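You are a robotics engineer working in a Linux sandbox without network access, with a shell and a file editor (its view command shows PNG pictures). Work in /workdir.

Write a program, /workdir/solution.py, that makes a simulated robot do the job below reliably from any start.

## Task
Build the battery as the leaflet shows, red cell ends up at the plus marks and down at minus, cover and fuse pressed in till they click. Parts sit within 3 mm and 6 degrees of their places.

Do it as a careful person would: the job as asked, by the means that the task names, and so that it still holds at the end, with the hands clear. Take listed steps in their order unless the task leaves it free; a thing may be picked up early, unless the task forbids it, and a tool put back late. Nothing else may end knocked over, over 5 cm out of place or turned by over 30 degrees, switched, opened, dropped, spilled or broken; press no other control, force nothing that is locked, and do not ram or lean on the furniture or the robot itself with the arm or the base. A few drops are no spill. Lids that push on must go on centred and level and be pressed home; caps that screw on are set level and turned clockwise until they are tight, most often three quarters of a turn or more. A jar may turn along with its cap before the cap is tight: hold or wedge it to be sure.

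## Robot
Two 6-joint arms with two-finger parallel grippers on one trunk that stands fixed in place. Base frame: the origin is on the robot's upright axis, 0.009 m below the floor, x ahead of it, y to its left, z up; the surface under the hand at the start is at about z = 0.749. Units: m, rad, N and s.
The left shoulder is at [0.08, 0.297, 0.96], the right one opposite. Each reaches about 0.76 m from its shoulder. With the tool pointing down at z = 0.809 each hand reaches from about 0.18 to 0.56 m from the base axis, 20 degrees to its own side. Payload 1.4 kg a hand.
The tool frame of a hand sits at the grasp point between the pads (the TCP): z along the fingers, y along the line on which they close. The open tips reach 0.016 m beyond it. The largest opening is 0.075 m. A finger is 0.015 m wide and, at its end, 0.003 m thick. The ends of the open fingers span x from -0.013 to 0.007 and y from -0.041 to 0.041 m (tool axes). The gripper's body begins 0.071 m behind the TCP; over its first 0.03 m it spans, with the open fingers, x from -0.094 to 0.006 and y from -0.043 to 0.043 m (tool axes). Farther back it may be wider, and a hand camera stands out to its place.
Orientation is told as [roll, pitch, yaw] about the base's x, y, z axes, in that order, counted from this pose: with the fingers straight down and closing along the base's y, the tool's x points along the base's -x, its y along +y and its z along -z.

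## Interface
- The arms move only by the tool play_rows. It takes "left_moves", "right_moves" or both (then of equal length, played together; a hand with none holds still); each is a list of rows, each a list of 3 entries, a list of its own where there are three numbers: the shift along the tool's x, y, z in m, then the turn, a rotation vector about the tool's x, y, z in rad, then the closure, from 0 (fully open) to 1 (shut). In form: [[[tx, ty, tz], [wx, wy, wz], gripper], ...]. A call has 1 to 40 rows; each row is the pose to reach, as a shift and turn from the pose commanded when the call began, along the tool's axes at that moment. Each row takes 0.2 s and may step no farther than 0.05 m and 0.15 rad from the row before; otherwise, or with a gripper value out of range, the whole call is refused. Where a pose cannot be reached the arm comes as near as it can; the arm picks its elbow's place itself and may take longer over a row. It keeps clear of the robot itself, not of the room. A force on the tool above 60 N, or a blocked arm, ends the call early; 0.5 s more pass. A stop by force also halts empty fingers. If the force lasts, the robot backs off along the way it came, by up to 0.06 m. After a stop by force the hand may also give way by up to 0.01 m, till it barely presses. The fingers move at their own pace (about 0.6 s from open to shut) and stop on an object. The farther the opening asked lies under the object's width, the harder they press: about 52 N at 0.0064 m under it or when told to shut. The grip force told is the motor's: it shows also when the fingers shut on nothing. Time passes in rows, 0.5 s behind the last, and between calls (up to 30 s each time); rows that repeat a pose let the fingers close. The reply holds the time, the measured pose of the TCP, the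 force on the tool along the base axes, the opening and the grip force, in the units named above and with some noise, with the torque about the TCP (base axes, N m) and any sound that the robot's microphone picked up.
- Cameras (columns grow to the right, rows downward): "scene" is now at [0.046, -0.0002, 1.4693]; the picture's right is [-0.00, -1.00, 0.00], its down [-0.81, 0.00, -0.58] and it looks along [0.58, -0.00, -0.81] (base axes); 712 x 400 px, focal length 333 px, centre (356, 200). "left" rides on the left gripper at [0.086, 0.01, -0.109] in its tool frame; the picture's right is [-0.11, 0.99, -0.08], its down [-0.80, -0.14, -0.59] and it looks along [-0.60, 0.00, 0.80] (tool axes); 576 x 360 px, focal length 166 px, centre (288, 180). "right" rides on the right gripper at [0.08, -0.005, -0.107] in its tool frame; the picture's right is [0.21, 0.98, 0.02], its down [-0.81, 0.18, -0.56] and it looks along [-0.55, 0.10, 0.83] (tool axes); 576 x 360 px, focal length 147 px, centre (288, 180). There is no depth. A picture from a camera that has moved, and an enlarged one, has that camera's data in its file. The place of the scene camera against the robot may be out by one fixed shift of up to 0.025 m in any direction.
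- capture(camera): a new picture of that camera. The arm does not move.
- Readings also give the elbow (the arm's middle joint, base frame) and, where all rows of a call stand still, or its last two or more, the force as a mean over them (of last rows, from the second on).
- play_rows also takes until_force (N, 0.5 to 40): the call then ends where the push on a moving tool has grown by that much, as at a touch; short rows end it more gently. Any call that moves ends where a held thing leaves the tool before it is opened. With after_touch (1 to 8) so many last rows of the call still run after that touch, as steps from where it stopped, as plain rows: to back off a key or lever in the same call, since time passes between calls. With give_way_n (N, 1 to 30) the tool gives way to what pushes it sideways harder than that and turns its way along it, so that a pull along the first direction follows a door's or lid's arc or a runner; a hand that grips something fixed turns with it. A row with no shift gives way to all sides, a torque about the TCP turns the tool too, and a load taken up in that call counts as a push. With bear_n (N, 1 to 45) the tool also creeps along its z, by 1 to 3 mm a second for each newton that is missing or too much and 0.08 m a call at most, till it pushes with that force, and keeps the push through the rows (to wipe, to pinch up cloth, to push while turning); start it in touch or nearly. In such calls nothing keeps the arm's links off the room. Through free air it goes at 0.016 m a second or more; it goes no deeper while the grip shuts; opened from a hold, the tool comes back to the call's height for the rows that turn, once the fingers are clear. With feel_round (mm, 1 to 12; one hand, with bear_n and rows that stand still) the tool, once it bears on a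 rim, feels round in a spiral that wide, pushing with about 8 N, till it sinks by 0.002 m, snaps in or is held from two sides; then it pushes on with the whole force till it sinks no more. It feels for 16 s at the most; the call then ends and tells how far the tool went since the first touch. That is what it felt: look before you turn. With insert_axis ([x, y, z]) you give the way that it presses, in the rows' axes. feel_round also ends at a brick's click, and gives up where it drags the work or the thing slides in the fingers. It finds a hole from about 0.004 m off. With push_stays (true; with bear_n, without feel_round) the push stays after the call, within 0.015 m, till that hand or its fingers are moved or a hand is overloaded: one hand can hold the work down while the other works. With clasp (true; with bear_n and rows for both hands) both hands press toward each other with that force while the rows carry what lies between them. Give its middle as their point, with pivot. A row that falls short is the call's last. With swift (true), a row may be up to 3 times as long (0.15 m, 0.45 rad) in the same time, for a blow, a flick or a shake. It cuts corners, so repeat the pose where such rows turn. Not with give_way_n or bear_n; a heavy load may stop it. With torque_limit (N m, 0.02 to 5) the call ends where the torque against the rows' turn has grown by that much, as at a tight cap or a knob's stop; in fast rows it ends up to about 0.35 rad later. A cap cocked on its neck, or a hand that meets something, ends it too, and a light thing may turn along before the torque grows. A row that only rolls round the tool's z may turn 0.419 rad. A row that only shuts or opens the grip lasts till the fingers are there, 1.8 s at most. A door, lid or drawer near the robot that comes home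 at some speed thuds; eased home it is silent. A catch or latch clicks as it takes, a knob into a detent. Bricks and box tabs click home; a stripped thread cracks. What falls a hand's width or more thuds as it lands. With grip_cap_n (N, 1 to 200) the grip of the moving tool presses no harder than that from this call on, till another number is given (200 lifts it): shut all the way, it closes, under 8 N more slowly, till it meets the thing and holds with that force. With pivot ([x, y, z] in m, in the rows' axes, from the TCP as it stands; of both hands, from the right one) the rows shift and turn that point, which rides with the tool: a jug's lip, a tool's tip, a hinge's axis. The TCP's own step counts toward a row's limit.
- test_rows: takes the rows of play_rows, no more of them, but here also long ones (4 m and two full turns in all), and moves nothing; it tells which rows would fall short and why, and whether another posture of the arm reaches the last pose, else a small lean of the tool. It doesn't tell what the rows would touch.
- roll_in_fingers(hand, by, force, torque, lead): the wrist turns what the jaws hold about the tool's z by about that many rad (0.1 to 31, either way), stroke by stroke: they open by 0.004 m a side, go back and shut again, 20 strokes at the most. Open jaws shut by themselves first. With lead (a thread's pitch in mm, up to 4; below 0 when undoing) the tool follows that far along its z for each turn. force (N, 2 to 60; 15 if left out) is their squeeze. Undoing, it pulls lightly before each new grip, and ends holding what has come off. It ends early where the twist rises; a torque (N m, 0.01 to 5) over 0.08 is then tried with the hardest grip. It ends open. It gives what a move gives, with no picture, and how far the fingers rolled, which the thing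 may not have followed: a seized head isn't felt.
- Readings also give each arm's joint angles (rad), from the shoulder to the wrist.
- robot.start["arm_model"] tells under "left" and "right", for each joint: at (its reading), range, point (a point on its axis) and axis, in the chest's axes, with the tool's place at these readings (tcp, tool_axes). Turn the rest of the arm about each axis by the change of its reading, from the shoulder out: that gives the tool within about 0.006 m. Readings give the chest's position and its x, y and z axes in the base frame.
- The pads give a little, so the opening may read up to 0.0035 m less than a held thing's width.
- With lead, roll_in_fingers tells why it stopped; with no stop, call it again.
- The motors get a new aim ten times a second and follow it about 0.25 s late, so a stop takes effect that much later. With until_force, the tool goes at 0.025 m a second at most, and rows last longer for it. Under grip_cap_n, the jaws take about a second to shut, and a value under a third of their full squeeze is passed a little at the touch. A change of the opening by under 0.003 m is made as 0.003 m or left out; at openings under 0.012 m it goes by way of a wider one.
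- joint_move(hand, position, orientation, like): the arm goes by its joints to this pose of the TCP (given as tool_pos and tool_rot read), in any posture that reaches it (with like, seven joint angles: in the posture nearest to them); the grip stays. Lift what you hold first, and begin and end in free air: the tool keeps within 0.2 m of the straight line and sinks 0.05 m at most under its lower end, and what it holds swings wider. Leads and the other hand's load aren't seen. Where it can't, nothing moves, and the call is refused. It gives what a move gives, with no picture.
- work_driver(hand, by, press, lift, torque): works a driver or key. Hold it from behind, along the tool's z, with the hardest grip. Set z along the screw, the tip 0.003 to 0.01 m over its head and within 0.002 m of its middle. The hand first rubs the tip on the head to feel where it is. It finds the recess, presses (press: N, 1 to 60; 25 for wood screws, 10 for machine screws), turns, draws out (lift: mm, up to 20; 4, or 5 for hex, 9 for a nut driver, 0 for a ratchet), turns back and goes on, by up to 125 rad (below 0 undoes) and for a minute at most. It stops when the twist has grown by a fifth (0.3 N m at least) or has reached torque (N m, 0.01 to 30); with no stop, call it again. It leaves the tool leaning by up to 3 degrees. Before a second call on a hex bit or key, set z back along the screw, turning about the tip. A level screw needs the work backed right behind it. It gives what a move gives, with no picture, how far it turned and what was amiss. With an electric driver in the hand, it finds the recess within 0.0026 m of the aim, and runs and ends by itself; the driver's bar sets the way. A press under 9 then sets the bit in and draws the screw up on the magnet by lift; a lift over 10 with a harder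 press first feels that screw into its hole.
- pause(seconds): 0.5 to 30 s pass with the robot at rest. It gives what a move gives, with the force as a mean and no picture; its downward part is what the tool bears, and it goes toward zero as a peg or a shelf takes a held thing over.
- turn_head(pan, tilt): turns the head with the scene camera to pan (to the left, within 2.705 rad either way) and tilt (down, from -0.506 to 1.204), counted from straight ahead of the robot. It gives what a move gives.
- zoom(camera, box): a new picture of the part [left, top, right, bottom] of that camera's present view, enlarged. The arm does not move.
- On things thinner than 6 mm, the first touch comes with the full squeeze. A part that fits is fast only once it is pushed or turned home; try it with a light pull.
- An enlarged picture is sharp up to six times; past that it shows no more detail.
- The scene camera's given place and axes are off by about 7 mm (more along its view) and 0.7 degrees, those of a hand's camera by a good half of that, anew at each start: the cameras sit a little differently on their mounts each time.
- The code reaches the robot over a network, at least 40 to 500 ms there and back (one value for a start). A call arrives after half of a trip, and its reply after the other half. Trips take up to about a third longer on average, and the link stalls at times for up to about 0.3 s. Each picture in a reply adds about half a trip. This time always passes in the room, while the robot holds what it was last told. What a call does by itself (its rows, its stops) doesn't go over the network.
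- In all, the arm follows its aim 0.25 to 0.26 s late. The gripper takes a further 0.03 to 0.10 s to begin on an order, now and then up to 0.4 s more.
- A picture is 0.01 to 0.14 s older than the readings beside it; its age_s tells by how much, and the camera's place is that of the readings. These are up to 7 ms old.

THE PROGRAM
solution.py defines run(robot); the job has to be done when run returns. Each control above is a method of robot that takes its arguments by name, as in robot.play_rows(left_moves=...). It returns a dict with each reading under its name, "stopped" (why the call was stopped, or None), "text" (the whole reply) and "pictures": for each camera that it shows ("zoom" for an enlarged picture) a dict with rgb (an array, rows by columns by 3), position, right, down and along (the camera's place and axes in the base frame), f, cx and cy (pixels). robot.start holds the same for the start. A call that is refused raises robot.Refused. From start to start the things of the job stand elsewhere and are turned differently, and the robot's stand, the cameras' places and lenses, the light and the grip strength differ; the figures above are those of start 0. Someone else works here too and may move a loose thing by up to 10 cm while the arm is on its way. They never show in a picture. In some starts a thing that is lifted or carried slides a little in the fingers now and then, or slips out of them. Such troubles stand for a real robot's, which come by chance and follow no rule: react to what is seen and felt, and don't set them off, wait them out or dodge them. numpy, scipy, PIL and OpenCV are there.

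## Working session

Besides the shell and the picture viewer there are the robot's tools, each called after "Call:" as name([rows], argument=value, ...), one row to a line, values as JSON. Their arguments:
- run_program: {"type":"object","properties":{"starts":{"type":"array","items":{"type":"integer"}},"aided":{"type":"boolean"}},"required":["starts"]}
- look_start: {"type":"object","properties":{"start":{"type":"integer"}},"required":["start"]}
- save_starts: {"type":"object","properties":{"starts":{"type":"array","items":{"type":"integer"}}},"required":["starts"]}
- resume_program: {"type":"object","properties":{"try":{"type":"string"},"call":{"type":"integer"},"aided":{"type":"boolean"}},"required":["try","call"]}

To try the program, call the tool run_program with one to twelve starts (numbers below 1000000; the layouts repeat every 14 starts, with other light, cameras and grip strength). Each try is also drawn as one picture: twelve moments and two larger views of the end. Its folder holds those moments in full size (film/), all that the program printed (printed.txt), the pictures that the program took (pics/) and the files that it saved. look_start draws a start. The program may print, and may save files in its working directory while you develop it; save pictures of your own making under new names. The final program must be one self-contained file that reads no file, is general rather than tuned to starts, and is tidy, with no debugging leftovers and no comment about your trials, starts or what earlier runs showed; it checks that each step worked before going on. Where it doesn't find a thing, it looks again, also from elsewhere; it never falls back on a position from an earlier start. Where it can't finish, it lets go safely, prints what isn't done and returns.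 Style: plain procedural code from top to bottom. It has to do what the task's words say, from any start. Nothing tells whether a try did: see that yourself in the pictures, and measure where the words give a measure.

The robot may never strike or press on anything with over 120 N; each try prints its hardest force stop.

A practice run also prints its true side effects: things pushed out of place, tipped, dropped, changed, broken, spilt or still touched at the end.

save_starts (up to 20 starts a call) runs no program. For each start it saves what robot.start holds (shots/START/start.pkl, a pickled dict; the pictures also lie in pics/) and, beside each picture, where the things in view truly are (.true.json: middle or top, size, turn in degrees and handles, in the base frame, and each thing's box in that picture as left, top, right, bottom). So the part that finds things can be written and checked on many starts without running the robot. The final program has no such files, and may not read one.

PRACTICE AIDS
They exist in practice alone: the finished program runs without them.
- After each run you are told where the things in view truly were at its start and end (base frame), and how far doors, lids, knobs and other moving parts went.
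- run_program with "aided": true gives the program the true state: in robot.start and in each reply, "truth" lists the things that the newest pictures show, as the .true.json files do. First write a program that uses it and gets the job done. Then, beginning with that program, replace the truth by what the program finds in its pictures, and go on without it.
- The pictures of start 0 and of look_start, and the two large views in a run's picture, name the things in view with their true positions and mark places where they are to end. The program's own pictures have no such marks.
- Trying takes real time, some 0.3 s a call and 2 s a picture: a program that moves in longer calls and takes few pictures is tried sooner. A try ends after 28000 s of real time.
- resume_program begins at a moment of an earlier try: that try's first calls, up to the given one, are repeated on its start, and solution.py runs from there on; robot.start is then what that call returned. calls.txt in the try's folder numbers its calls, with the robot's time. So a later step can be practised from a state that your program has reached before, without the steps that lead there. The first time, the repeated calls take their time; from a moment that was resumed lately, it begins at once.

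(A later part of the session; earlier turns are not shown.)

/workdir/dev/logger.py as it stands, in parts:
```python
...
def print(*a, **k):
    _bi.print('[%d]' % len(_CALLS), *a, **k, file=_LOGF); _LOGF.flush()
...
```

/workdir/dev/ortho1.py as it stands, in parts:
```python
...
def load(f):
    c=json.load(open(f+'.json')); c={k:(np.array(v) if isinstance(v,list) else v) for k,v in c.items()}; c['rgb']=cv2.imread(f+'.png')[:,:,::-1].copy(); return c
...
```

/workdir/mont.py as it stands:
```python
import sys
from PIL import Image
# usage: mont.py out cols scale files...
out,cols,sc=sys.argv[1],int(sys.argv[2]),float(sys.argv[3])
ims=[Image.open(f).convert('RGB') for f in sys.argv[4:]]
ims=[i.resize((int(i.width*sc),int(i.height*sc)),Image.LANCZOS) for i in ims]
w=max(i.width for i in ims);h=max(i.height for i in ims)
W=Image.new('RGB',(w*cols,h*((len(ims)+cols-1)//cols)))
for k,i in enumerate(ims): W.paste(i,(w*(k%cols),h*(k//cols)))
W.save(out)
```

```bash
cd /workdir && cat runs/065_start266/pics/659_zoom.json; echo; python3 - <<'E'
import json,glob,os
for f in sorted(glob.glob('runs/065_start266/pics/*.json'))[-130:]:
    j=json.load(open(f))
    p=j.get('position')
    print(os.path.basename(f), [round(x,2) for x in p], round(j.get('f',0)), end=' | ')
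E
echo; ls runs/065_start266/pics | wc -l; grep -n "^def " solution.py | tail -70
```

```text
{"position": [0.3102, 0.2424, 0.9704], "right": [0.689, 0.7197, 0.0854], "down": [0.189, -0.2923, 0.9375], "along": [0.6996, -0.6299, -0.3374], "f": 814.8, "cx": 798.0, "cy": 210.0, "age_s": 0.095}
380_zoom.json [0.04, -0.01, 1.46] 1441 | 381_zoom.json [0.21, -0.52, 1.03] 853 | 382_zoom.json [0.42, -0.07, 1.04] 463 | 384_zoom.json [0.04, -0.01, 1.46] 1441 | 385_zoom.json [0.21, -0.52, 1.03] 853 | 386_zoom.json [0.42, -0.07, 0.98] 348 | 401_zoom.json [0.04, -0.01, 1.46] 1441 | 402_zoom.json [0.22, 0.53, 1.03] 815 | 403_zoom.json [0.21, -0.52, 1.03] 853 | 404_zoom.json [0.04, -0.01, 1.46] 619 | 405_zoom.json [0.04, -0.01, 1.46] 575 | 406_zoom.json [0.04, -0.01, 1.46] 664 | 408_zoom.json [0.04, -0.01, 1.46] 1441 | 409_zoom.json [0.19, 0.22, 0.95] 405 | 417_zoom.json [0.04, -0.01, 1.46] 1444 | 418_zoom.json [0.21, -0.52, 1.03] 853 | 419_zoom.json [0.31, 0.08, 1.02] 452 | 421_zoom.json [0.04, -0.01, 1.46] 1444 | 422_zoom.json [0.21, -0.52, 1.03] 853 | 423_zoom.json [0.31, 0.07, 0.96] 362 | 438_zoom.json [0.04, -0.01, 1.46] 1441 | 439_zoom.json [0.22, 0.53, 1.03] 815 | 440_zoom.json [0.21, -0.52, 1.03] 853 | 441_zoom.json [0.04, -0.01, 1.46] 619 | 442_zoom.json [0.04, -0.01, 1.46] 575 | 443_zoom.json [0.04, -0.01, 1.46] 664 | 445_zoom.json [0.04, -0.01, 1.46] 1420 | 446_zoom.json [0.2, 0.04, 0.96] 416 | 453_zoom.json [0.04, -0.01, 1.46] 1441 | 454_zoom.json [0.21, 0.53, 1.03] 815 | 455_zoom.json [0.29, -0.12, 1.01] 455 | 457_zoom.json [0.04, -0.01, 1.46] 1441 | 459_zoom.json [0.21, 0.53, 1.03] 815 | 460_zoom.json [0.3, -0.12, 0.96] 371 | 479_zoom.json [0.04, -0.01, 1.46] 1441 | 480_zoom.json [0.21, 0.53, 1.03] 815 | 481_zoom.json [0.21, -0.52, 1.03] 853 | 482_zoom.json [0.04, -0.01,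 1.46] 619 | 483_zoom.json [0.04, -0.01, 1.46] 575 | 484_zoom.json [0.04, -0.01, 1.46] 664 | 486_zoom.json [0.04, -0.01, 1.46] 1441 | 487_zoom.json [0.4, -0.29, 0.92] 379 | 495_zoom.json [0.04, -0.01, 1.46] 1444 | 496_zoom.json [0.21, 0.53, 1.03] 815 | 497_zoom.json [0.39, -0.11, 0.98] 371 | 499_zoom.json [0.04, -0.01, 1.46] 1444 | 500_zoom.json [0.21, 0.53, 1.03] 815 | 501_zoom.json [0.39, -0.11, 0.97] 352 | 515_zoom.json [0.04, -0.01, 1.46] 1441 | 516_zoom.json [0.21, 0.53, 1.03] 815 | 517_zoom.json [0.22, -0.52, 1.03] 853 | 518_zoom.json [0.04, -0.01, 1.46] 619 | 519_zoom.json [0.04, -0.01, 1.46] 575 | 520_zoom.json [0.04, -0.01, 1.46] 664 | 521_zoom.json [0.04, -0.01, 1.46] 1441 | 522_zoom.json [0.21, 0.53, 1.03] 815 | 523_zoom.json [0.22, -0.52, 1.03] 853 | 525_zoom.json [0.04, -0.01, 1.46] 1441 | 526_zoom.json [0.45, -0.13, 0.92] 385 | 535_zoom.json [0.04, -0.01, 1.46] 1441 | 536_zoom.json [0.21, 0.53, 1.03] 815 | 537_zoom.json [0.39, -0.11, 0.99] 362 | 539_zoom.json [0.04, -0.01, 1.46] 1441 | 540_zoom.json [0.21, 0.53, 1.03] 815 | 541_zoom.json [0.39, -0.11, 0.97] 340 | 551_zoom.json [0.04, -0.01, 1.46] 1441 | 552_zoom.json [0.21, 0.53, 1.03] 815 | 553_zoom.json [0.22, -0.52, 1.03] 853 | 554_zoom.json [0.04, -0.01, 1.46] 619 | 555_zoom.json [0.04, -0.01, 1.46] 575 | 556_zoom.json [0.04, -0.01, 1.46] 664 | 557_zoom.json [0.04, -0.01, 1.46] 1441 | 558_zoom.json [0.21, 0.53, 1.03] 815 | 559_zoom.json [0.22, -0.52, 1.03] 853 | 561_zoom.json [0.04, -0.01, 1.46] 1441 | 562_zoom.json [0.46, 0.28, 0.95] 385 | 570_zoom.json [0.04, -0.01, 1.46] 1441 | 571_zoom.json [0.22, -0.52, 1.03] 853 | 572_zoom.json [0.38, 0.07, 1.02] 439 | 574_zoom.json [0.04, -0.01, 1.46] 1441 | 575_zoom.json [0.22, -0.52, 1.03] 853 | 576_zoom.json [0.38, 0.06, 1.0] 401 | 589_zoom.json [0.04, -0.01,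 1.46] 1444 | 590_zoom.json [0.22, 0.53, 1.03] 815 | 591_zoom.json [0.22, -0.52, 1.03] 853 | 594_zoom.json [0.04, -0.01, 1.46] 1441 | 595_zoom.json [0.3, -0.04, 1.01] 362 | 609_zoom.json [0.04, -0.01, 1.46] 1444 | 610_zoom.json [0.22, 0.53, 1.03] 815 | 611_zoom.json [0.21, -0.52, 1.03] 853 | 612_zoom.json [0.04, -0.01, 1.46] 619 | 613_zoom.json [0.04, -0.01, 1.46] 575 | 614_zoom.json [0.04, -0.01, 1.46] 664 | 616_zoom.json [0.04, -0.01, 1.46] 1441 | 617_zoom.json [0.23, -0.08, 0.9] 588 | 625_zoom.json [0.04, -0.01, 1.46] 1441 | 626_zoom.json [0.21, -0.52, 1.03] 853 | 627_zoom.json [0.27, 0.03, 0.88] 498 | 633_zoom.json [0.04, -0.01, 1.46] 619 | 634_zoom.json [0.04, -0.01, 1.46] 575 | 635_zoom.json [0.04, -0.01, 1.46] 664 | 637_zoom.json [0.04, -0.01, 1.46] 1444 | 638_zoom.json [0.28, -0.07, 0.94] 648 | 648_zoom.json [0.04, -0.01, 1.46] 1444 | 649_zoom.json [0.31, 0.24, 0.97] 815 | 650_zoom.json [0.23, -0.05, 0.88] 533 | 652_zoom.json [0.04, -0.01, 1.46] 1444 | 653_zoom.json [0.31, 0.24, 0.97] 815 | 654_zoom.json [0.24, -0.05, 0.88] 546 | 658_zoom.json [0.04, -0.01, 1.46] 1444 | 659_zoom.json [0.31, 0.24, 0.97] 815 | 660_zoom.json [0.24, -0.04, 0.88] 539 | 667_zoom.json [0.04, -0.01, 1.46] 1444 | 668_zoom.json [0.31, 0.24, 0.97] 815 | 669_zoom.json [0.24, -0.04, 0.88] 539 | 678_zoom.json [0.04, -0.01, 1.46] 1441 | 679_zoom.json [0.31, 0.24, 0.97] 815 | 680_zoom.json [0.23, -0.05, 0.87] 550 | 686_zoom.json [0.04, -0.01, 1.46] 1441 | 687_zoom.json [0.22, 0.53, 1.03] 815 | 688_zoom.json [0.21, -0.52, 1.03] 853 | 691_zoom.json [0.04, -0.01, 1.46] 1441 | 692_zoom.json [0.3, -0.05, 1.02] 602 | 709_zoom.json [0.04, -0.01, 1.46] 1441 | 710_zoom.json [0.22, 0.53, 1.03] 815 | 711_zoom.json [0.21, -0.52, 1.03] 853 | 712_zoom.json [0.04, -0.01, 1.46] 619 | 713_zoom.json [0.04, -0.01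, 1.46] 575 | 714_zoom.json [0.04, -0.01, 1.46] 664 | 737_zoom.json [0.04, -0.01, 1.46] 589 | 
552
1290:def take_stock(robot, wide=False):
1314:def map_cells(points):
1318:def height_maps(parts):
1327:def crowding(maps, pose, cloud):
1339:def skin(solid, step):
1351:def gripper_cloud(hand, opening):
1361:def hand_crowding(maps, q, pose, cloud):
1367:def part_cloud(kind):
1371:def backed(pose, distance=0.012):
1376:def grasp(point, axes, pad, width, cost=0.0, spare=14, aside=0.0):
1383:def mid_pad(depth):
1388:def pad_corner(axes, way):
1393:def leaning(bearing, degrees):
1397:def grasps_from_behind(width, depth, places, leans):
1402:def grasps_of(kind):
1438:def twins(kind, pose):
1444:def pose_cost(maps, hand, pose, opening, rise=0.025):
1463:def stand(maps, kind, pose, drops, rise=0.025):
1479:def spare_poses(maps, part):
1496:def toppling(maps, kind, poses):
1506:def best_link(a, b):
1511:def plan_move(part, goal, regrasp):
1536:def plan_drag(part):
1560:def lifted(hand, pose, height):
1567:def route_to(hand, end, held=None):
1581:def travel(robot, hand, end, held=None):
1587:def go_to_rest(robot, *hands):
1593:def refit(views, part, spread, holder=None, odds=None, reach=12):
1612:def start_from_best(views, part, poses, spread):
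1623:def close_views(robot, cameras, part, point, marks=()):
1631:def likeliest_grip(views, hand, part):
1653:def measure_held(robot, hand, part, focus):
1662:def holding(hand, hold):
1666:def height_left(hand, goal, points):
1670:def swing_to(hand, goal, points):
1676:def take(robot, plan):
1715:def let_go(robot, hand, opening):
1727:def lowest_points(part, pose):
1735:def tool_for(part, pose):
1740:def carry(robot, plan, pose):
1753:def put_down(robot, plan):
1764:def put_aside(robot, plan):
1773:def watch(robot, hand, point):
1780:def lower_in(robot, plan, goal, points):
1803:def wedge_in(robot, plan, points):
1814:def insert(robot, plan):
1847:def touch(robot, hand, R, part, spread):
1860:def press_home(robot, part, most):
1880:def drag(robot, part, hand, R, shift):
1892:def drag_board(robot, goal):
1911:def slide_board(robot, goal):
1939:def build_order(robot):
1951:def seat_pose(kind, seat):
1958:def look_from_elsewhere(robot):
1971:def look_closer(robot, part):
1981:def candidates(kind, pose):
1987:def loose_on_battery():
1991:def plan_step(kind, seat):
2008:def carry_out(robot, plan):
2029:def make_room(robot, part):
2043:def height_over_seat(robot, part, seat):
2058:def settle(robot, part, seat):
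2079:def top_came_loose(robot):
2090:def start_up(robot):
2105:def clear_the_way(robot, goal):
2118:def move_board(robot, goal):
2128:def try_step(robot, kind, seat):
2154:def build(robot):
2164:def do_job(robot):
2180:def run(robot):
```

```bash
cd /workdir && mkdir -p /tmp/chk && cat > dev/final_check.py <<'E'
import json,glob,os,sys
from PIL import Image, ImageDraw
run=sys.argv[1]
dirs=sorted(glob.glob(f'runs/{run}_start*'))
for d in dirs:
    js=sorted(glob.glob(d+'/pics/*_zoom.json'), key=lambda f:int(os.path.basename(f).split('_')[0]))
    J=[json.load(open(f)) for f in js]
    keep=[]
    for k in range(len(J)-2):
        a,b,c=J[k:k+3]
        if a['position'][2]>1.3 and a['f']>1200 and b['position'][2]<1.2 and c['position'][2]<1.2 and abs(b['position'][1])>0.45 and abs(c['position'][1])>0.45:
            keep.append(js[k][:-5]+'.png')
    keep=keep[-12:]
    ims=[Image.open(f).convert('RGB') for f in keep]
    print(d,len(keep),ims[0].size)
    S=150
    W=Image.new('RGB',(S*12,S))
    for k,(f,i) in enumerate(zip(keep,ims)):
        t=i.resize((S,S),Image.LANCZOS); ImageDraw.Draw(t).text((2,2),d[-3:]+':'+os.path.basename(f).split('_')[0],fill=(255,255,0)); W.paste(t,(S*k,0))
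    W.save('/tmp/chk/'+d[-3:]+'.png')
E
python3 dev/final_check.py 065 && python3 mont.py /tmp/chk/A.png 1 1 /tmp/chk/26[6-9].png /tmp/chk/27[01].png && python3 mont.py /tmp/chk/B.png 1 1 /tmp/chk/27[3-9].png
```

```text
runs/065_start266 12 (712, 400)
runs/065_start267 12 (712, 400)
runs/065_start268 12 (712, 400)
runs/065_start269 12 (712, 400)
runs/065_start270 12 (712, 400)
runs/065_start271 12 (712, 400)
runs/065_start273 12 (712, 400)
runs/065_start274 12 (712, 400)
runs/065_start275 12 (712, 400)
runs/065_start277 12 (712, 400)
runs/065_start278 12 (712, 400)
runs/065_start279 12 (712, 400)
```

View /tmp/chk/A.png

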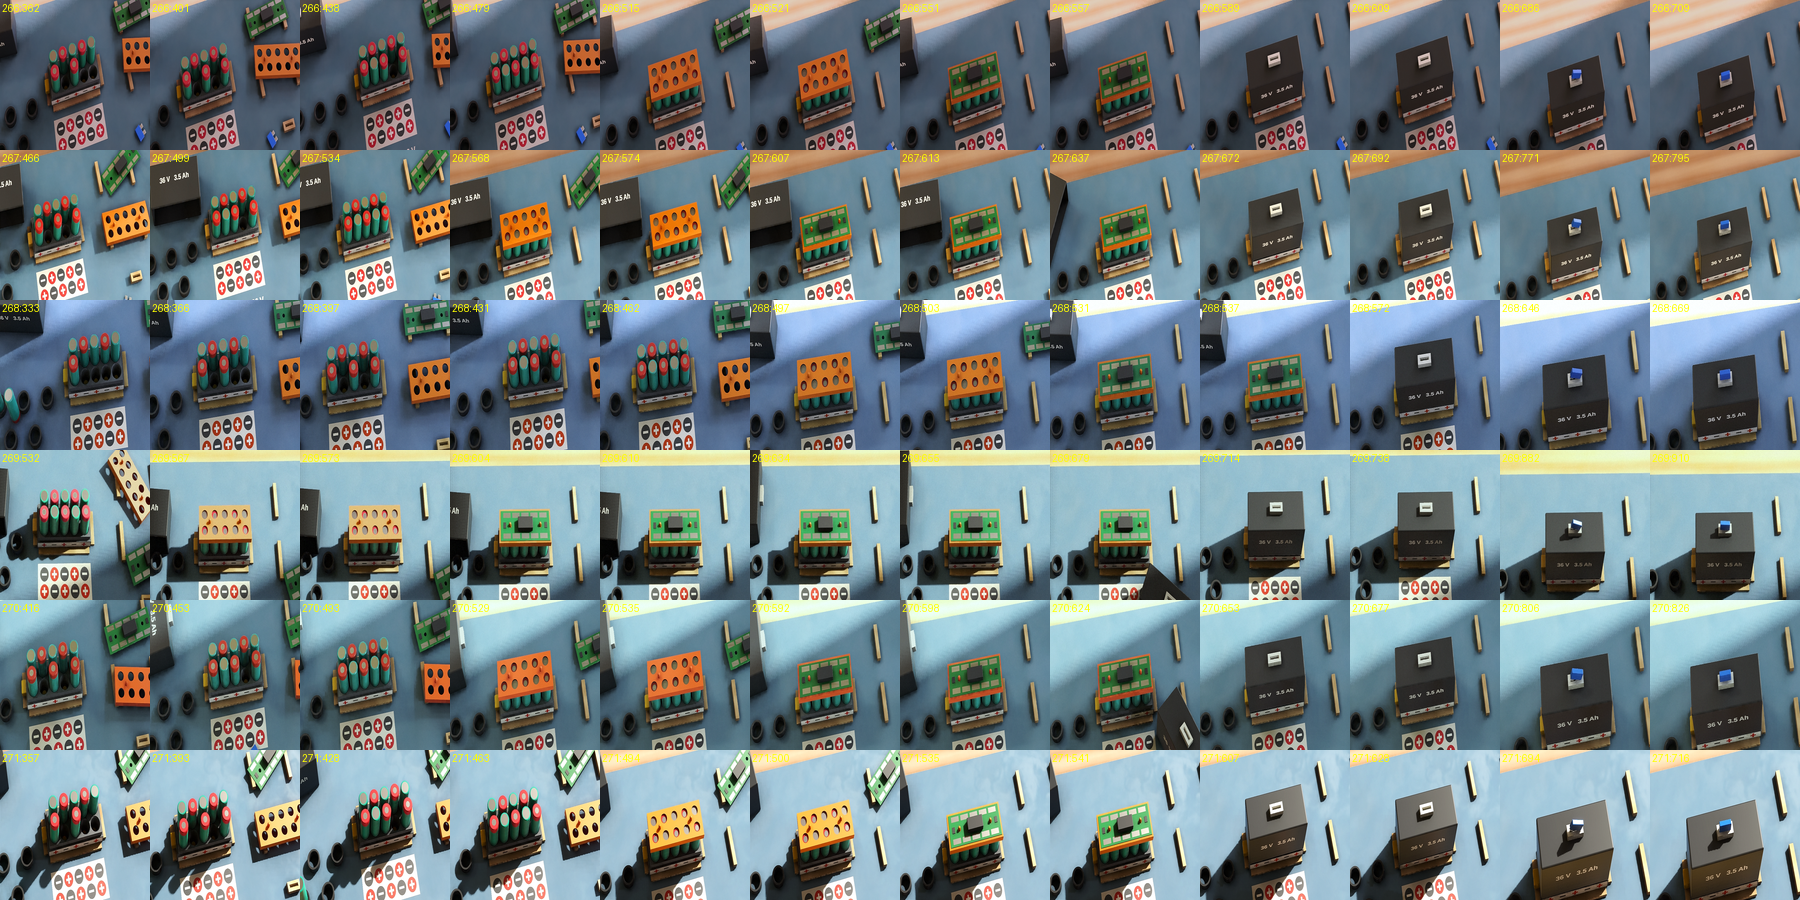

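View /tmp/chk/B.png

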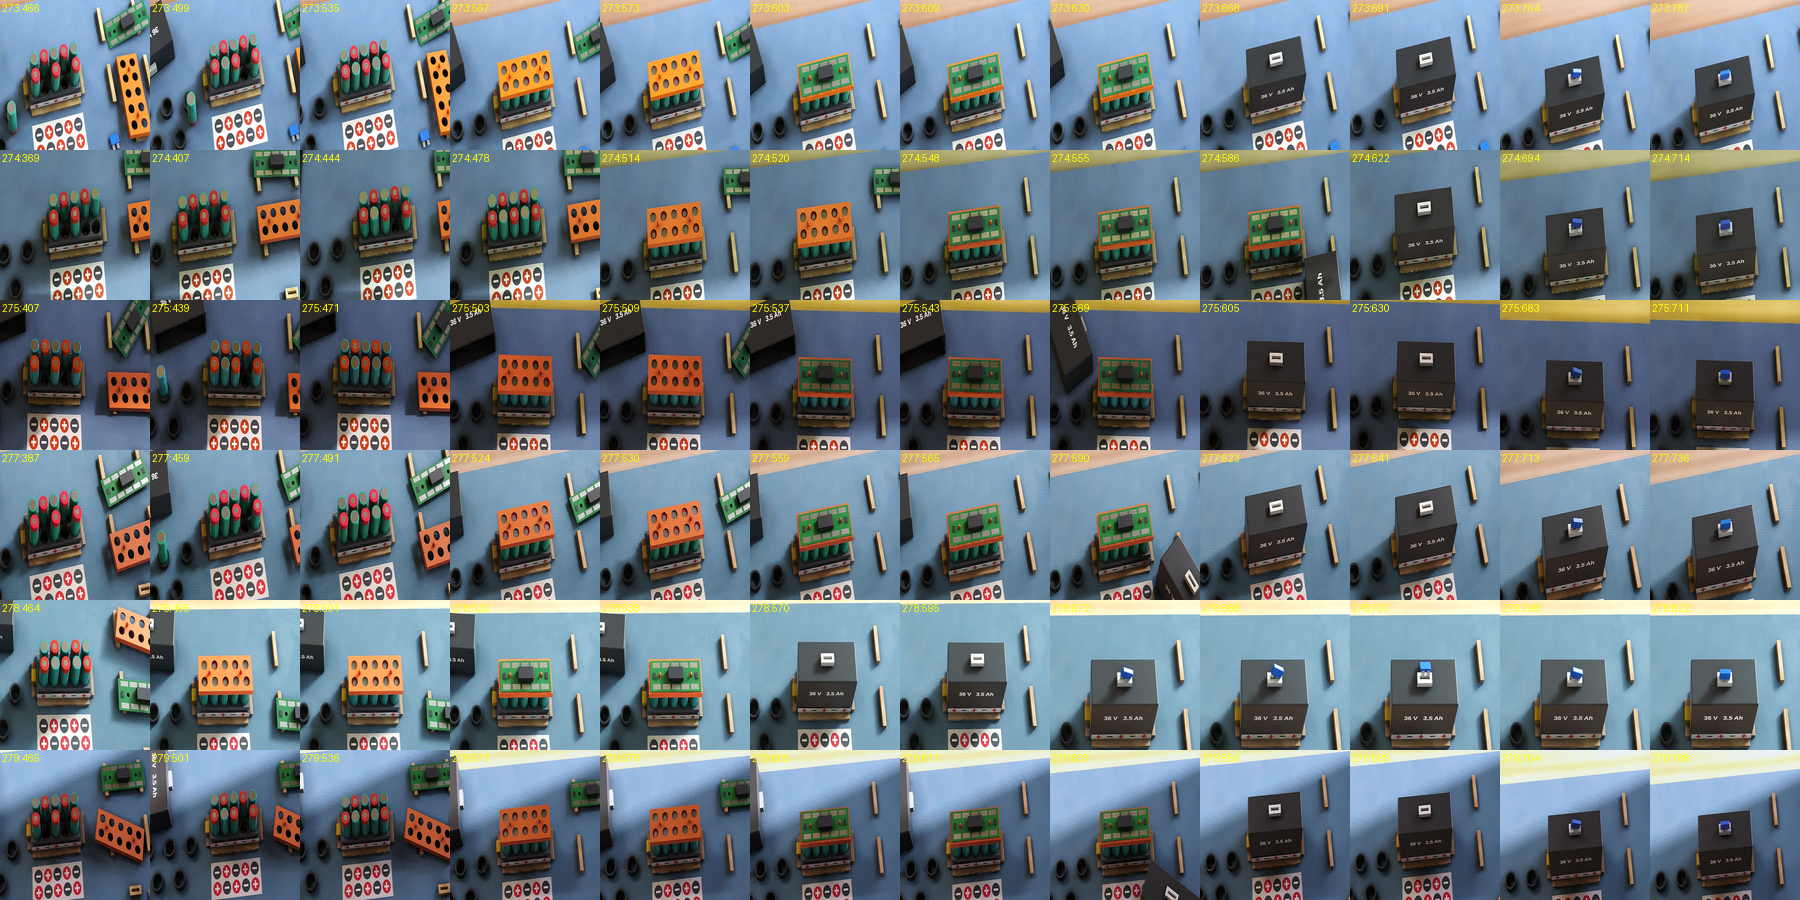

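```bash
cd /workdir && python3 - <<'E'
from PIL import Image, ImageDraw
def sheet(items,out,cols):
    W=Image.new('RGB',(450*cols,400*((len(items)+cols-1)//cols)))
    for k,(s,n) in enumerate(items):
        i=Image.open(f'runs/065_start{s}/pics/{n}_zoom.png').convert('RGB').crop((130,0,580,400))
        ImageDraw.Draw(i).text((4,4),f'{s}:{n}',fill=(255,255,0))
        W.paste(i,(450*(k%cols),400*(k//cols)))
    W.save(out)
sheet([(266,479),(267,534),(268,462),(269,532),(270,493),(271,463),(273,535),(274,478),(275,471),(277,491),(278,464),(279,536)],'/tmp/chk/P.png',4)
sheet([(268,333),(268,366),(268,397),(268,431),(268,462)],'/tmp/chk/Q.png',3)
E
sed -n 1939,2188p solution.py
```

```text
def build_order(robot):
    """The leaflet's steps as (kind, seat on the board): back row, then front row, each with its plus marks first."""
    view, redness = look_at(robot, "scene", at(KIT["board"], (LABEL_U, 0, 0))), []
    for u, v in POCKETS:
        r, g, _ = np.median(sample(view["image"], project(view, at(KIT["board"], circle(LABEL_U + u, v, 0.7, 7)[None, :, :3])))[0], axis=0)
        redness.append((r - g) / (r + g + 1))
    plus = [(k % 2 == 1) == (np.median(redness[1::2]) > np.median(redness[::2])) for k in range(len(POCKETS))]
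    order = sorted(range(len(POCKETS)), key=lambda k: (-POCKETS[k][0], not plus[k]))
    return ([("cell", ((*POCKETS[k], SEATS["cell"][0]), FLAT if plus[k] else UPSIDE_DOWN)) for k in order]
            + [(kind, ((0, 0, SEATS[kind][0]), FLAT)) for kind in ("spacer", "contact board", "cover", "fuse")])


def seat_pose(kind, seat):
    if kind == "fuse":
        cover = built("cover")[0]["pose"]
        return at(cover, (0, 0, SOCKET_TOP - SEATS[kind][1])), rz(heading(cover[1][:, 0]))
    return at(KIT["board"], seat[0]), KIT["board"][1] @ seat[1]


def look_from_elsewhere(robot):
    """Seeks the missing parts all over the table, and with the hands' cameras behind what hides them from the head."""
    take_stock(robot, wide=True)
    for hand, side in SIDE.items():
        if any(map(missing, SOLIDS)):
            ARM[hand]["opening"] = FULL_OPENING
            travel(robot, hand, (at(KIT["board"], (70, -40 * side, 200)), tool_axes(-1.3 * side, 0.5)))
            views = [look(robot, hand, at(KIT["board"], corners((-60, v - 90, 0), (170, v + 90, 0)))) for v in (0, 170 * side)]
            align_hand(views[0])
            seek_missing([dict(view, pose=views[0]["pose"]) for view in views], ())
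            go_to_rest(robot, hand)


def look_closer(robot, part):
    """Has the part found afresh, with a near picture from a hand."""
    middle = middle_of(part)
    hand = "left" if middle[1] > 0 else "right"
    watch(robot, hand, np.r_[middle[:2], KIT["board"][0][2] + 0.1])
    KIT["near_views"] = close_views(robot, [hand], part, middle)
    go_to_rest(robot, hand)
    forget(part)


def candidates(kind, pose):
    """The loose parts for a seat of this pose; those that have the wrong end up only if there are no others."""
    parts = [part for part in KIT["loose"] if part["kind"] == kind]
    return [part for part in parts if part["pose"][1][2, 2] * pose[1][2, 2] > -0.5] or parts * (not missing(kind))


def loose_on_battery():
    return next((part for part in KIT["loose"] if over_battery(middle_of(part), 5)), None)


def plan_step(kind, seat):
    """The next pick and place for this step. What lies loose on the battery is taken first."""
    pose = seat_pose(kind, seat)
    parts, stray = candidates(kind, pose), loose_on_battery()
    if stray and not any(part is stray for part in parts):
        return plan_move(stray, None, True)
    if kind == "fuse":
        pose = at(pose, FUSE_LEANING[0]), pose[1] @ FUSE_LEANING[1]
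    drops = {"cell": [(0, 0), (0.006, 0.3), (0.012, 0.6)], "fuse": [(0.004, 0), (0.0052, 1)]}.get(kind, [(0, 0), (0.003, 1)])
    goal = stand(height_maps(others(stray)), kind, pose, drops, SEATS[kind][1] * KIT["scale"] + 0.015)
    for regrasp in (False, True):
        plans = list(filter(None, [plan_move(part, goal, regrasp) for part in ([stray] if stray else parts)]))
        if any(plan["cost"] < 9 for plan in plans):
            break
    return min(plans, key=lambda plan: plan["cost"], default=None)


def carry_out(robot, plan):
    """One pick and place, from rest to rest. Tells if the part was left at its seat."""
    hand, part, at_seat = plan["hand"], plan["part"], False
    worked = take(robot, plan)
    if worked and not plan["last"]:
        put_down(robot, plan)
    elif worked:
        worked = insert(robot, plan)
        if part["kind"] == "fuse":
            go_to_rest(robot, OTHER[hand])
        at_seat = worked or not holding(hand, plan["grasp"])
        if at_seat:
            let_go(robot, hand, plan["grasp"]["opening"])
        else:
            put_aside(robot, plan)
    if not worked:
        KIT["failed"].append((part["kind"], hand, plan["number"]))
    go_to_rest(robot, hand)
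    return at_seat


def make_room(robot, part):
    """Where the fingers don't fit round a part, puts its neighbour aside or draws it into the open. Tells if there was a way."""
    now, alone = [len(stand(height_maps(parts), part["kind"], part["pose"], [(0, 0)])) for parts in (others(part), KIT["built"])]
    nearest = sorted(KIT["loose"], key=lambda other: norm(middle_of(other) - middle_of(part)))
    plan = plan_move(nearest[1], None, True) if alone > now else None
    if plan:
        carry_out(robot, plan)
        return True
    way = plan_drag(part)
    if way:
        drag(robot, part, *way)
    return bool(way)


def height_over_seat(robot, part, seat):
    """How high (mm) the part stands over its seat; None if it isn't there, and infinite if it is askew."""
    (entry, enough), fuse = SEATS[part["kind"]][1::2], part["kind"] == "fuse"
    part["pose"] = seat
    views = close_views(robot, ("scene", *SIDE), part, middle_of(part))
    if not refit(views, part, STANDING_PROUD, odds=1.3):
        poses = [shifted(seat, rise * KIT["scale"] * UP) for rise in np.linspace(0, entry, 4 + int(entry / 12))]
        start_from_best(views, part, poses + fuse * [(poses[2][0], seat[1] @ rx(lean)) for lean in (-0.45, 0.45)], ASKEW)
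        if not refit(views, part, ASKEW):
            return None
    off, axis = within(seat, part["pose"][0]), part["pose"][1][:, 2] @ seat[1]
    upright = np.all(np.abs(axis[:2]) < ((0.25, 0.6) if fuse else 0.06))
    return (part["pose"][0] - seat[0])[2] / KIT["scale"] if upright and norm(off[:2]) < 2.7 + fuse and abs(off[2]) < enough + 1.5 else np.inf


def settle(robot, part, seat):
    """Checks the loose part in its seat and presses it home where that is needed. If it is home, it counts as built."""
    clicking = part["kind"] in CLICKING
    for presses in range(4):
        height = height_over_seat(robot, part, seat)
        if height is None or height == np.inf:
            break
        if height < HOME and (not clicking or KIT["clicks"] or presses == 3):
            forget(part)
            KIT["built"].append(dict(part, seat=seat, silent=clicking and not KIT["clicks"]))
            KIT.update(failed=[], clicks=0)
            return True
        if presses < 3:
            press_home(robot, part, (55 if clicking else 15) + 15 * min(presses, 1))
    print("The", part["kind"], "is not in its seat.")
    part["propped"] = True
    if height is None:
        forget(part)
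    return False


def top_came_loose(robot):
    """Spacer and contact board only lie on the cells. If the upper one has left its seat, it counts as loose again."""
    if not KIT["built"] or KIT["built"][-1]["kind"] not in ON_RAILS:
        return False
    part = KIT["built"].pop()
    height = height_over_seat(robot, part, part["seat"])
    loose = height is None or height >= HOME
    KIT["loose" if loose else "built"].append(part)
    return loose


def start_up(robot):
    """Finds the kit board and calibrates by it. Tells if that worked."""
    renew_aims(robot)
    glide(robot, {hand: [rest_angles(hand)] for hand in SIDE})
    for pan, tilt in ((-0.1, 1.0), (0.2, 0.9), (-0.4, 0.9), (0.0, 1.15)):
        robot.turn_head(pan=pan, tilt=tilt)
        KIT["camera"] = camera_pose(robot.capture(camera="scene")["pictures"]["scene"])
        views = find_board(robot) and survey(robot, False)
        if views:
            seek_missing(views, (), SEARCH_ORDER[:3])
            sight_fingers(robot)
            return sight_board(robot) or (find_board(robot) and sight_board(robot))
    return False


def clear_the_way(robot, goal):
    """Puts on the board the loose parts that it would run into on its way to the goal."""
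    for _ in range(5):
        take_stock(robot)
        reach = within(KIT["board"], goal[0])[0]
        strays = [part for part in KIT["loose"] if not on_board(middle_of(part))
                  and np.all(np.abs(within(KIT["board"], middle_of(part))[:2] - (reach / 2, 0)) < (175 + abs(reach) / 2, 315))]
        plan = next(filter(None, (plan_move(part, None, True) for part in strays)), None)
        if plan is None:
            return
        carry_out(robot, plan)


def move_board(robot, goal):
    """Slides the board to the goal. Tells if it is there."""
    for _ in range(3):
        clear_the_way(robot, goal)
        slide_board(robot, goal)
        if norm((KIT["board"][0] - goal[0])[:2]) < 0.012:
            return True
    return False


def try_step(robot, kind, seat):
    """One move toward having a part of this kind in this seat. Tells if there was any to make."""
    if not take_stock(robot):
        return False
    pose = seat_pose(kind, seat)
    if kind != "cell" and missing(kind):    # it may be in its seat, which the search leaves out
        KIT["loose"].append({"kind": kind, "pose": pose})
    for part in KIT["loose"]:
        if part["kind"] == kind and norm(part["pose"][0] - pose[0]) < 0.006 and part["pose"][1][:, 2] @ pose[1][:, 2] > 0.8:
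            if settle(robot, part, pose):
                return True
    if not (missing(kind) or loose_on_battery()) and top_came_loose(robot):
        return True
    plan = plan_step(kind, seat)
    if not plan:
        for part in candidates(kind, pose)[:1]:
            look_closer(robot, part)
        look_from_elsewhere(robot)
        plan = plan_step(kind, seat)
    if not plan:
        return any(make_room(robot, part) for part in candidates(kind, pose))
    if carry_out(robot, plan):
        settle(robot, plan["part"], pose)
    return True


def build(robot):
    """Takes the leaflet's steps in turn, as far as they can be done. Gives those that are left."""
    steps, done, tries = build_order(robot), len(KIT["built"]), 0
    while len(KIT["built"]) < len(steps) and tries < 12:
        tries += 1 if try_step(robot, *steps[len(KIT["built"])]) else 5
        if len(KIT["built"]) > done:
            done, tries = len(KIT["built"]), 0
    return steps[len(KIT["built"]):]


def do_job(robot):
    """Gives a list of what is not done."""
    if not start_up(robot):
        return ["the kit board was not found, and nothing is built"]
    KIT["home"] = home = KIT["board"]
    move_board(robot, shifted(home, home[1][:, 0] * (WORKING_DISTANCE - home[0][0])))
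    sight_board(robot)
    KIT["clicks"] = 0
    left = [kind for kind, _ in build(robot)]
    faults = [f"{left.count(kind)} x {kind} to be built in" for kind in SOLIDS if kind in left]
    faults += ["no click was heard from the " + part["kind"] for part in KIT["built"] if part["silent"]]
    if not move_board(robot, home):
        faults.append("the kit board is not quite back in its place")
    return faults


def run(robot):
    set_up(robot)
    try:
        faults = do_job(robot)
    except robot.Refused as refusal:
        faults = [f"only {len(KIT['built'])} parts are built in, since the robot refused a call ({refusal})"]
        for hand, arm in ARM.items():
            let_go(robot, hand, min(arm["width"] + 0.014, FULL_OPENING) * 1000)
    print("Not done: " + "; ".join(faults) + "." if faults else "The battery is built.")
```

View /tmp/chk/P.png

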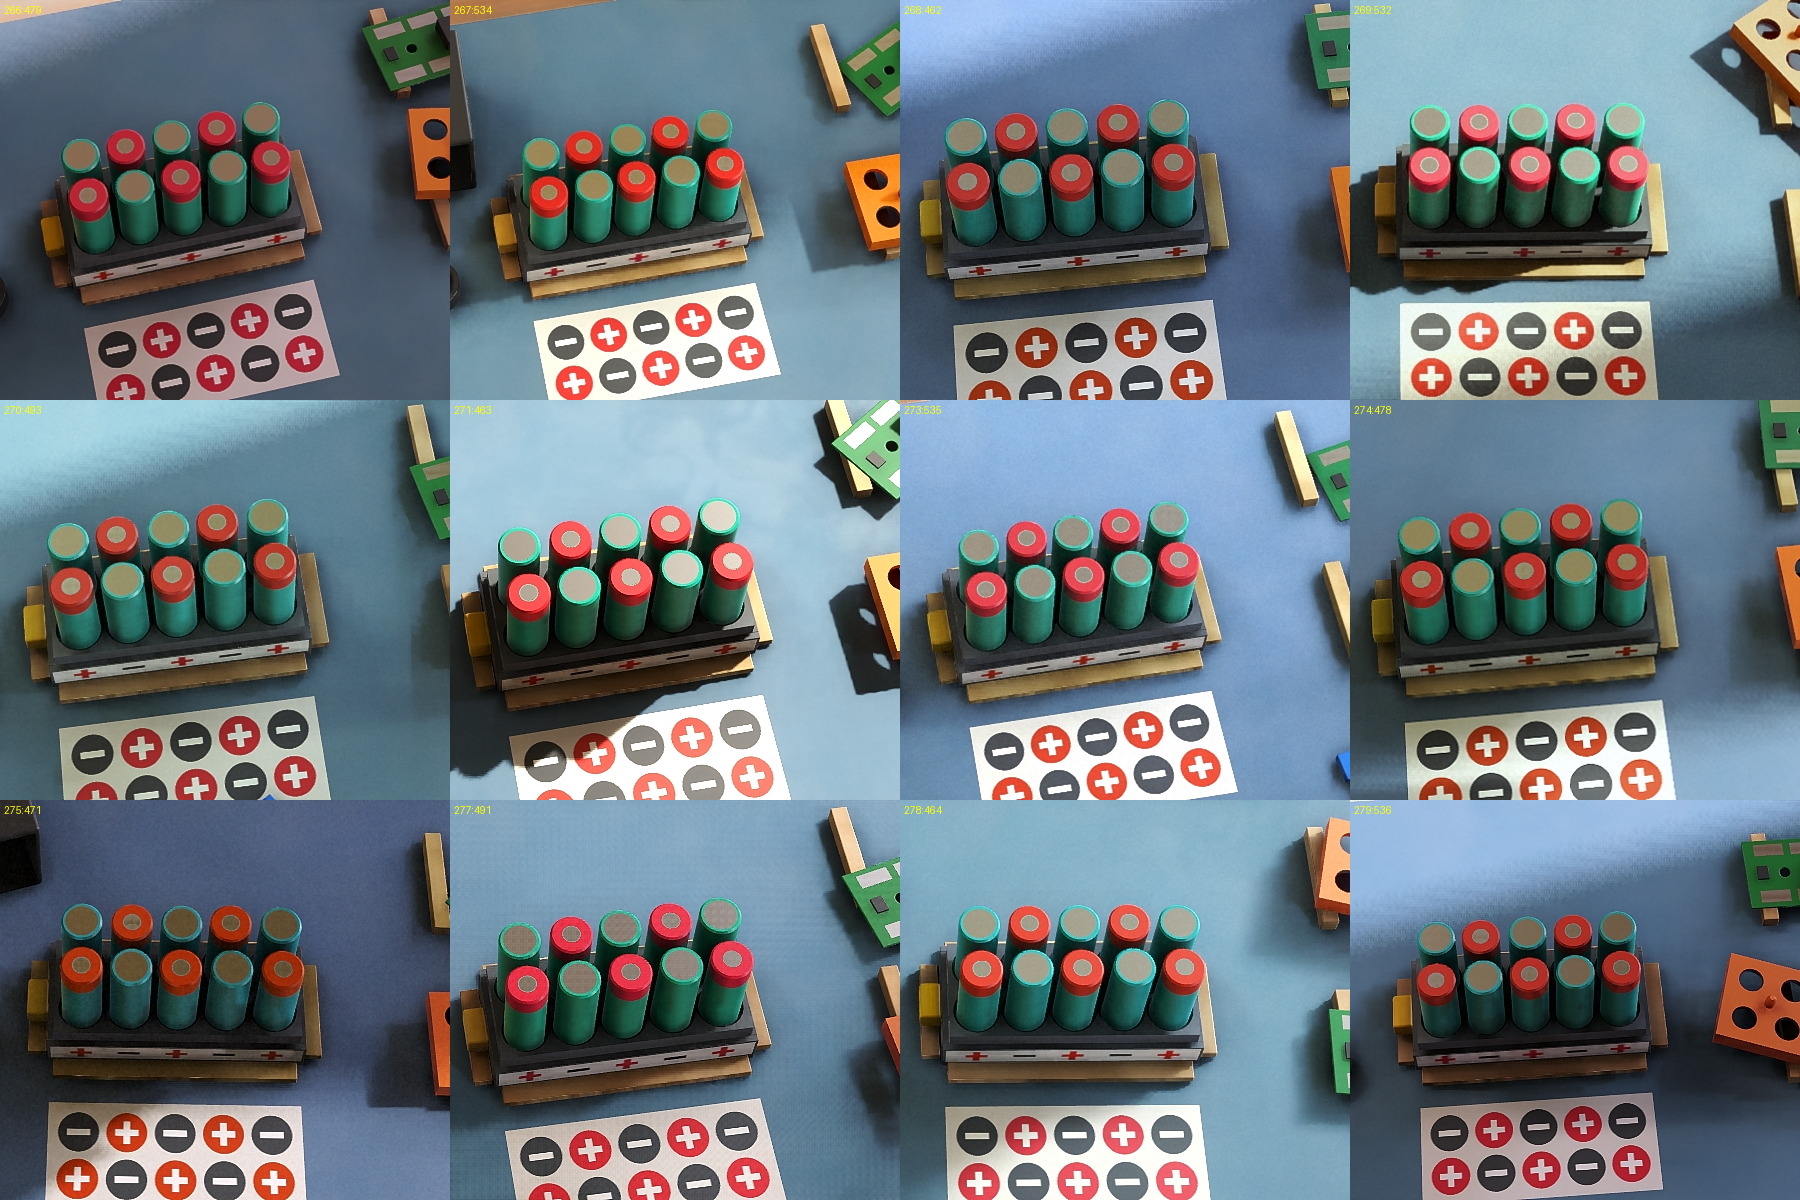

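View /tmp/chk/Q.png

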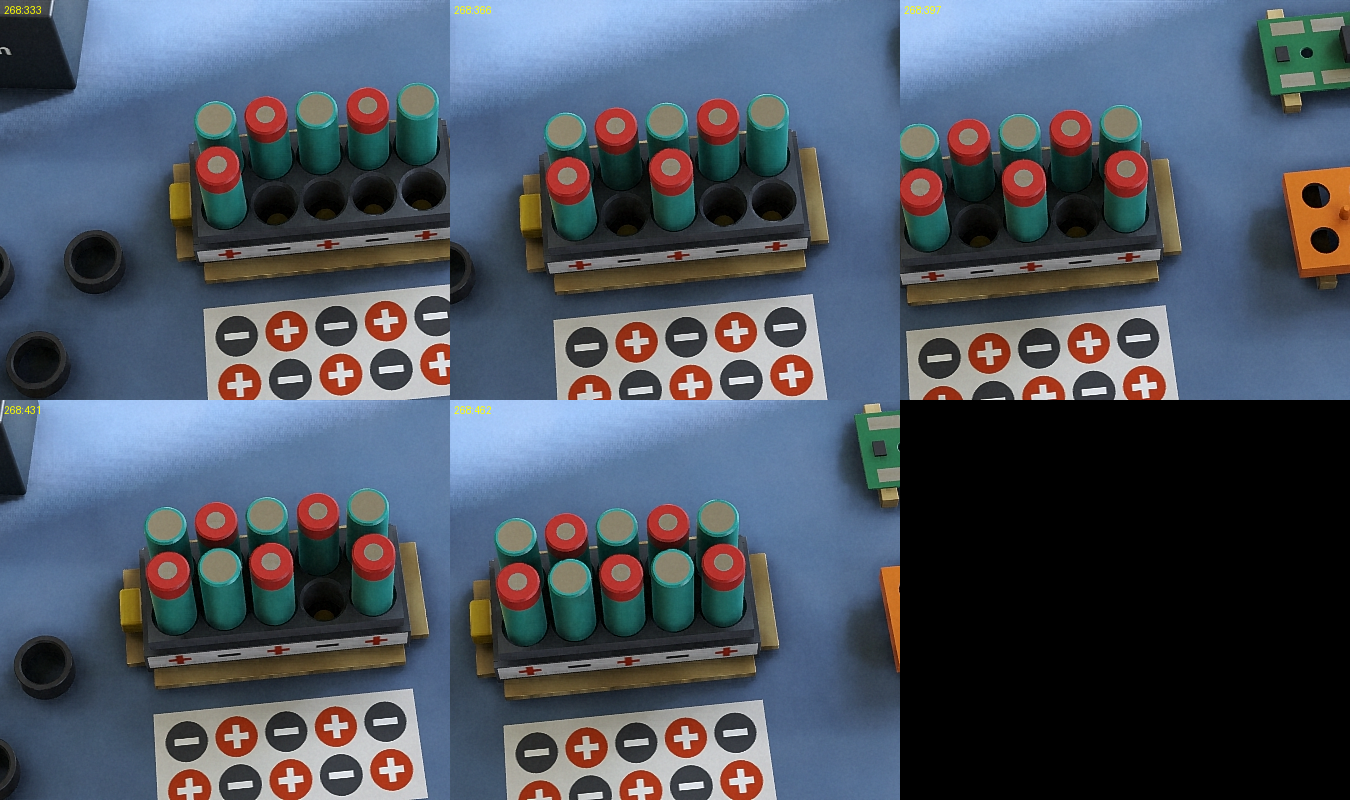

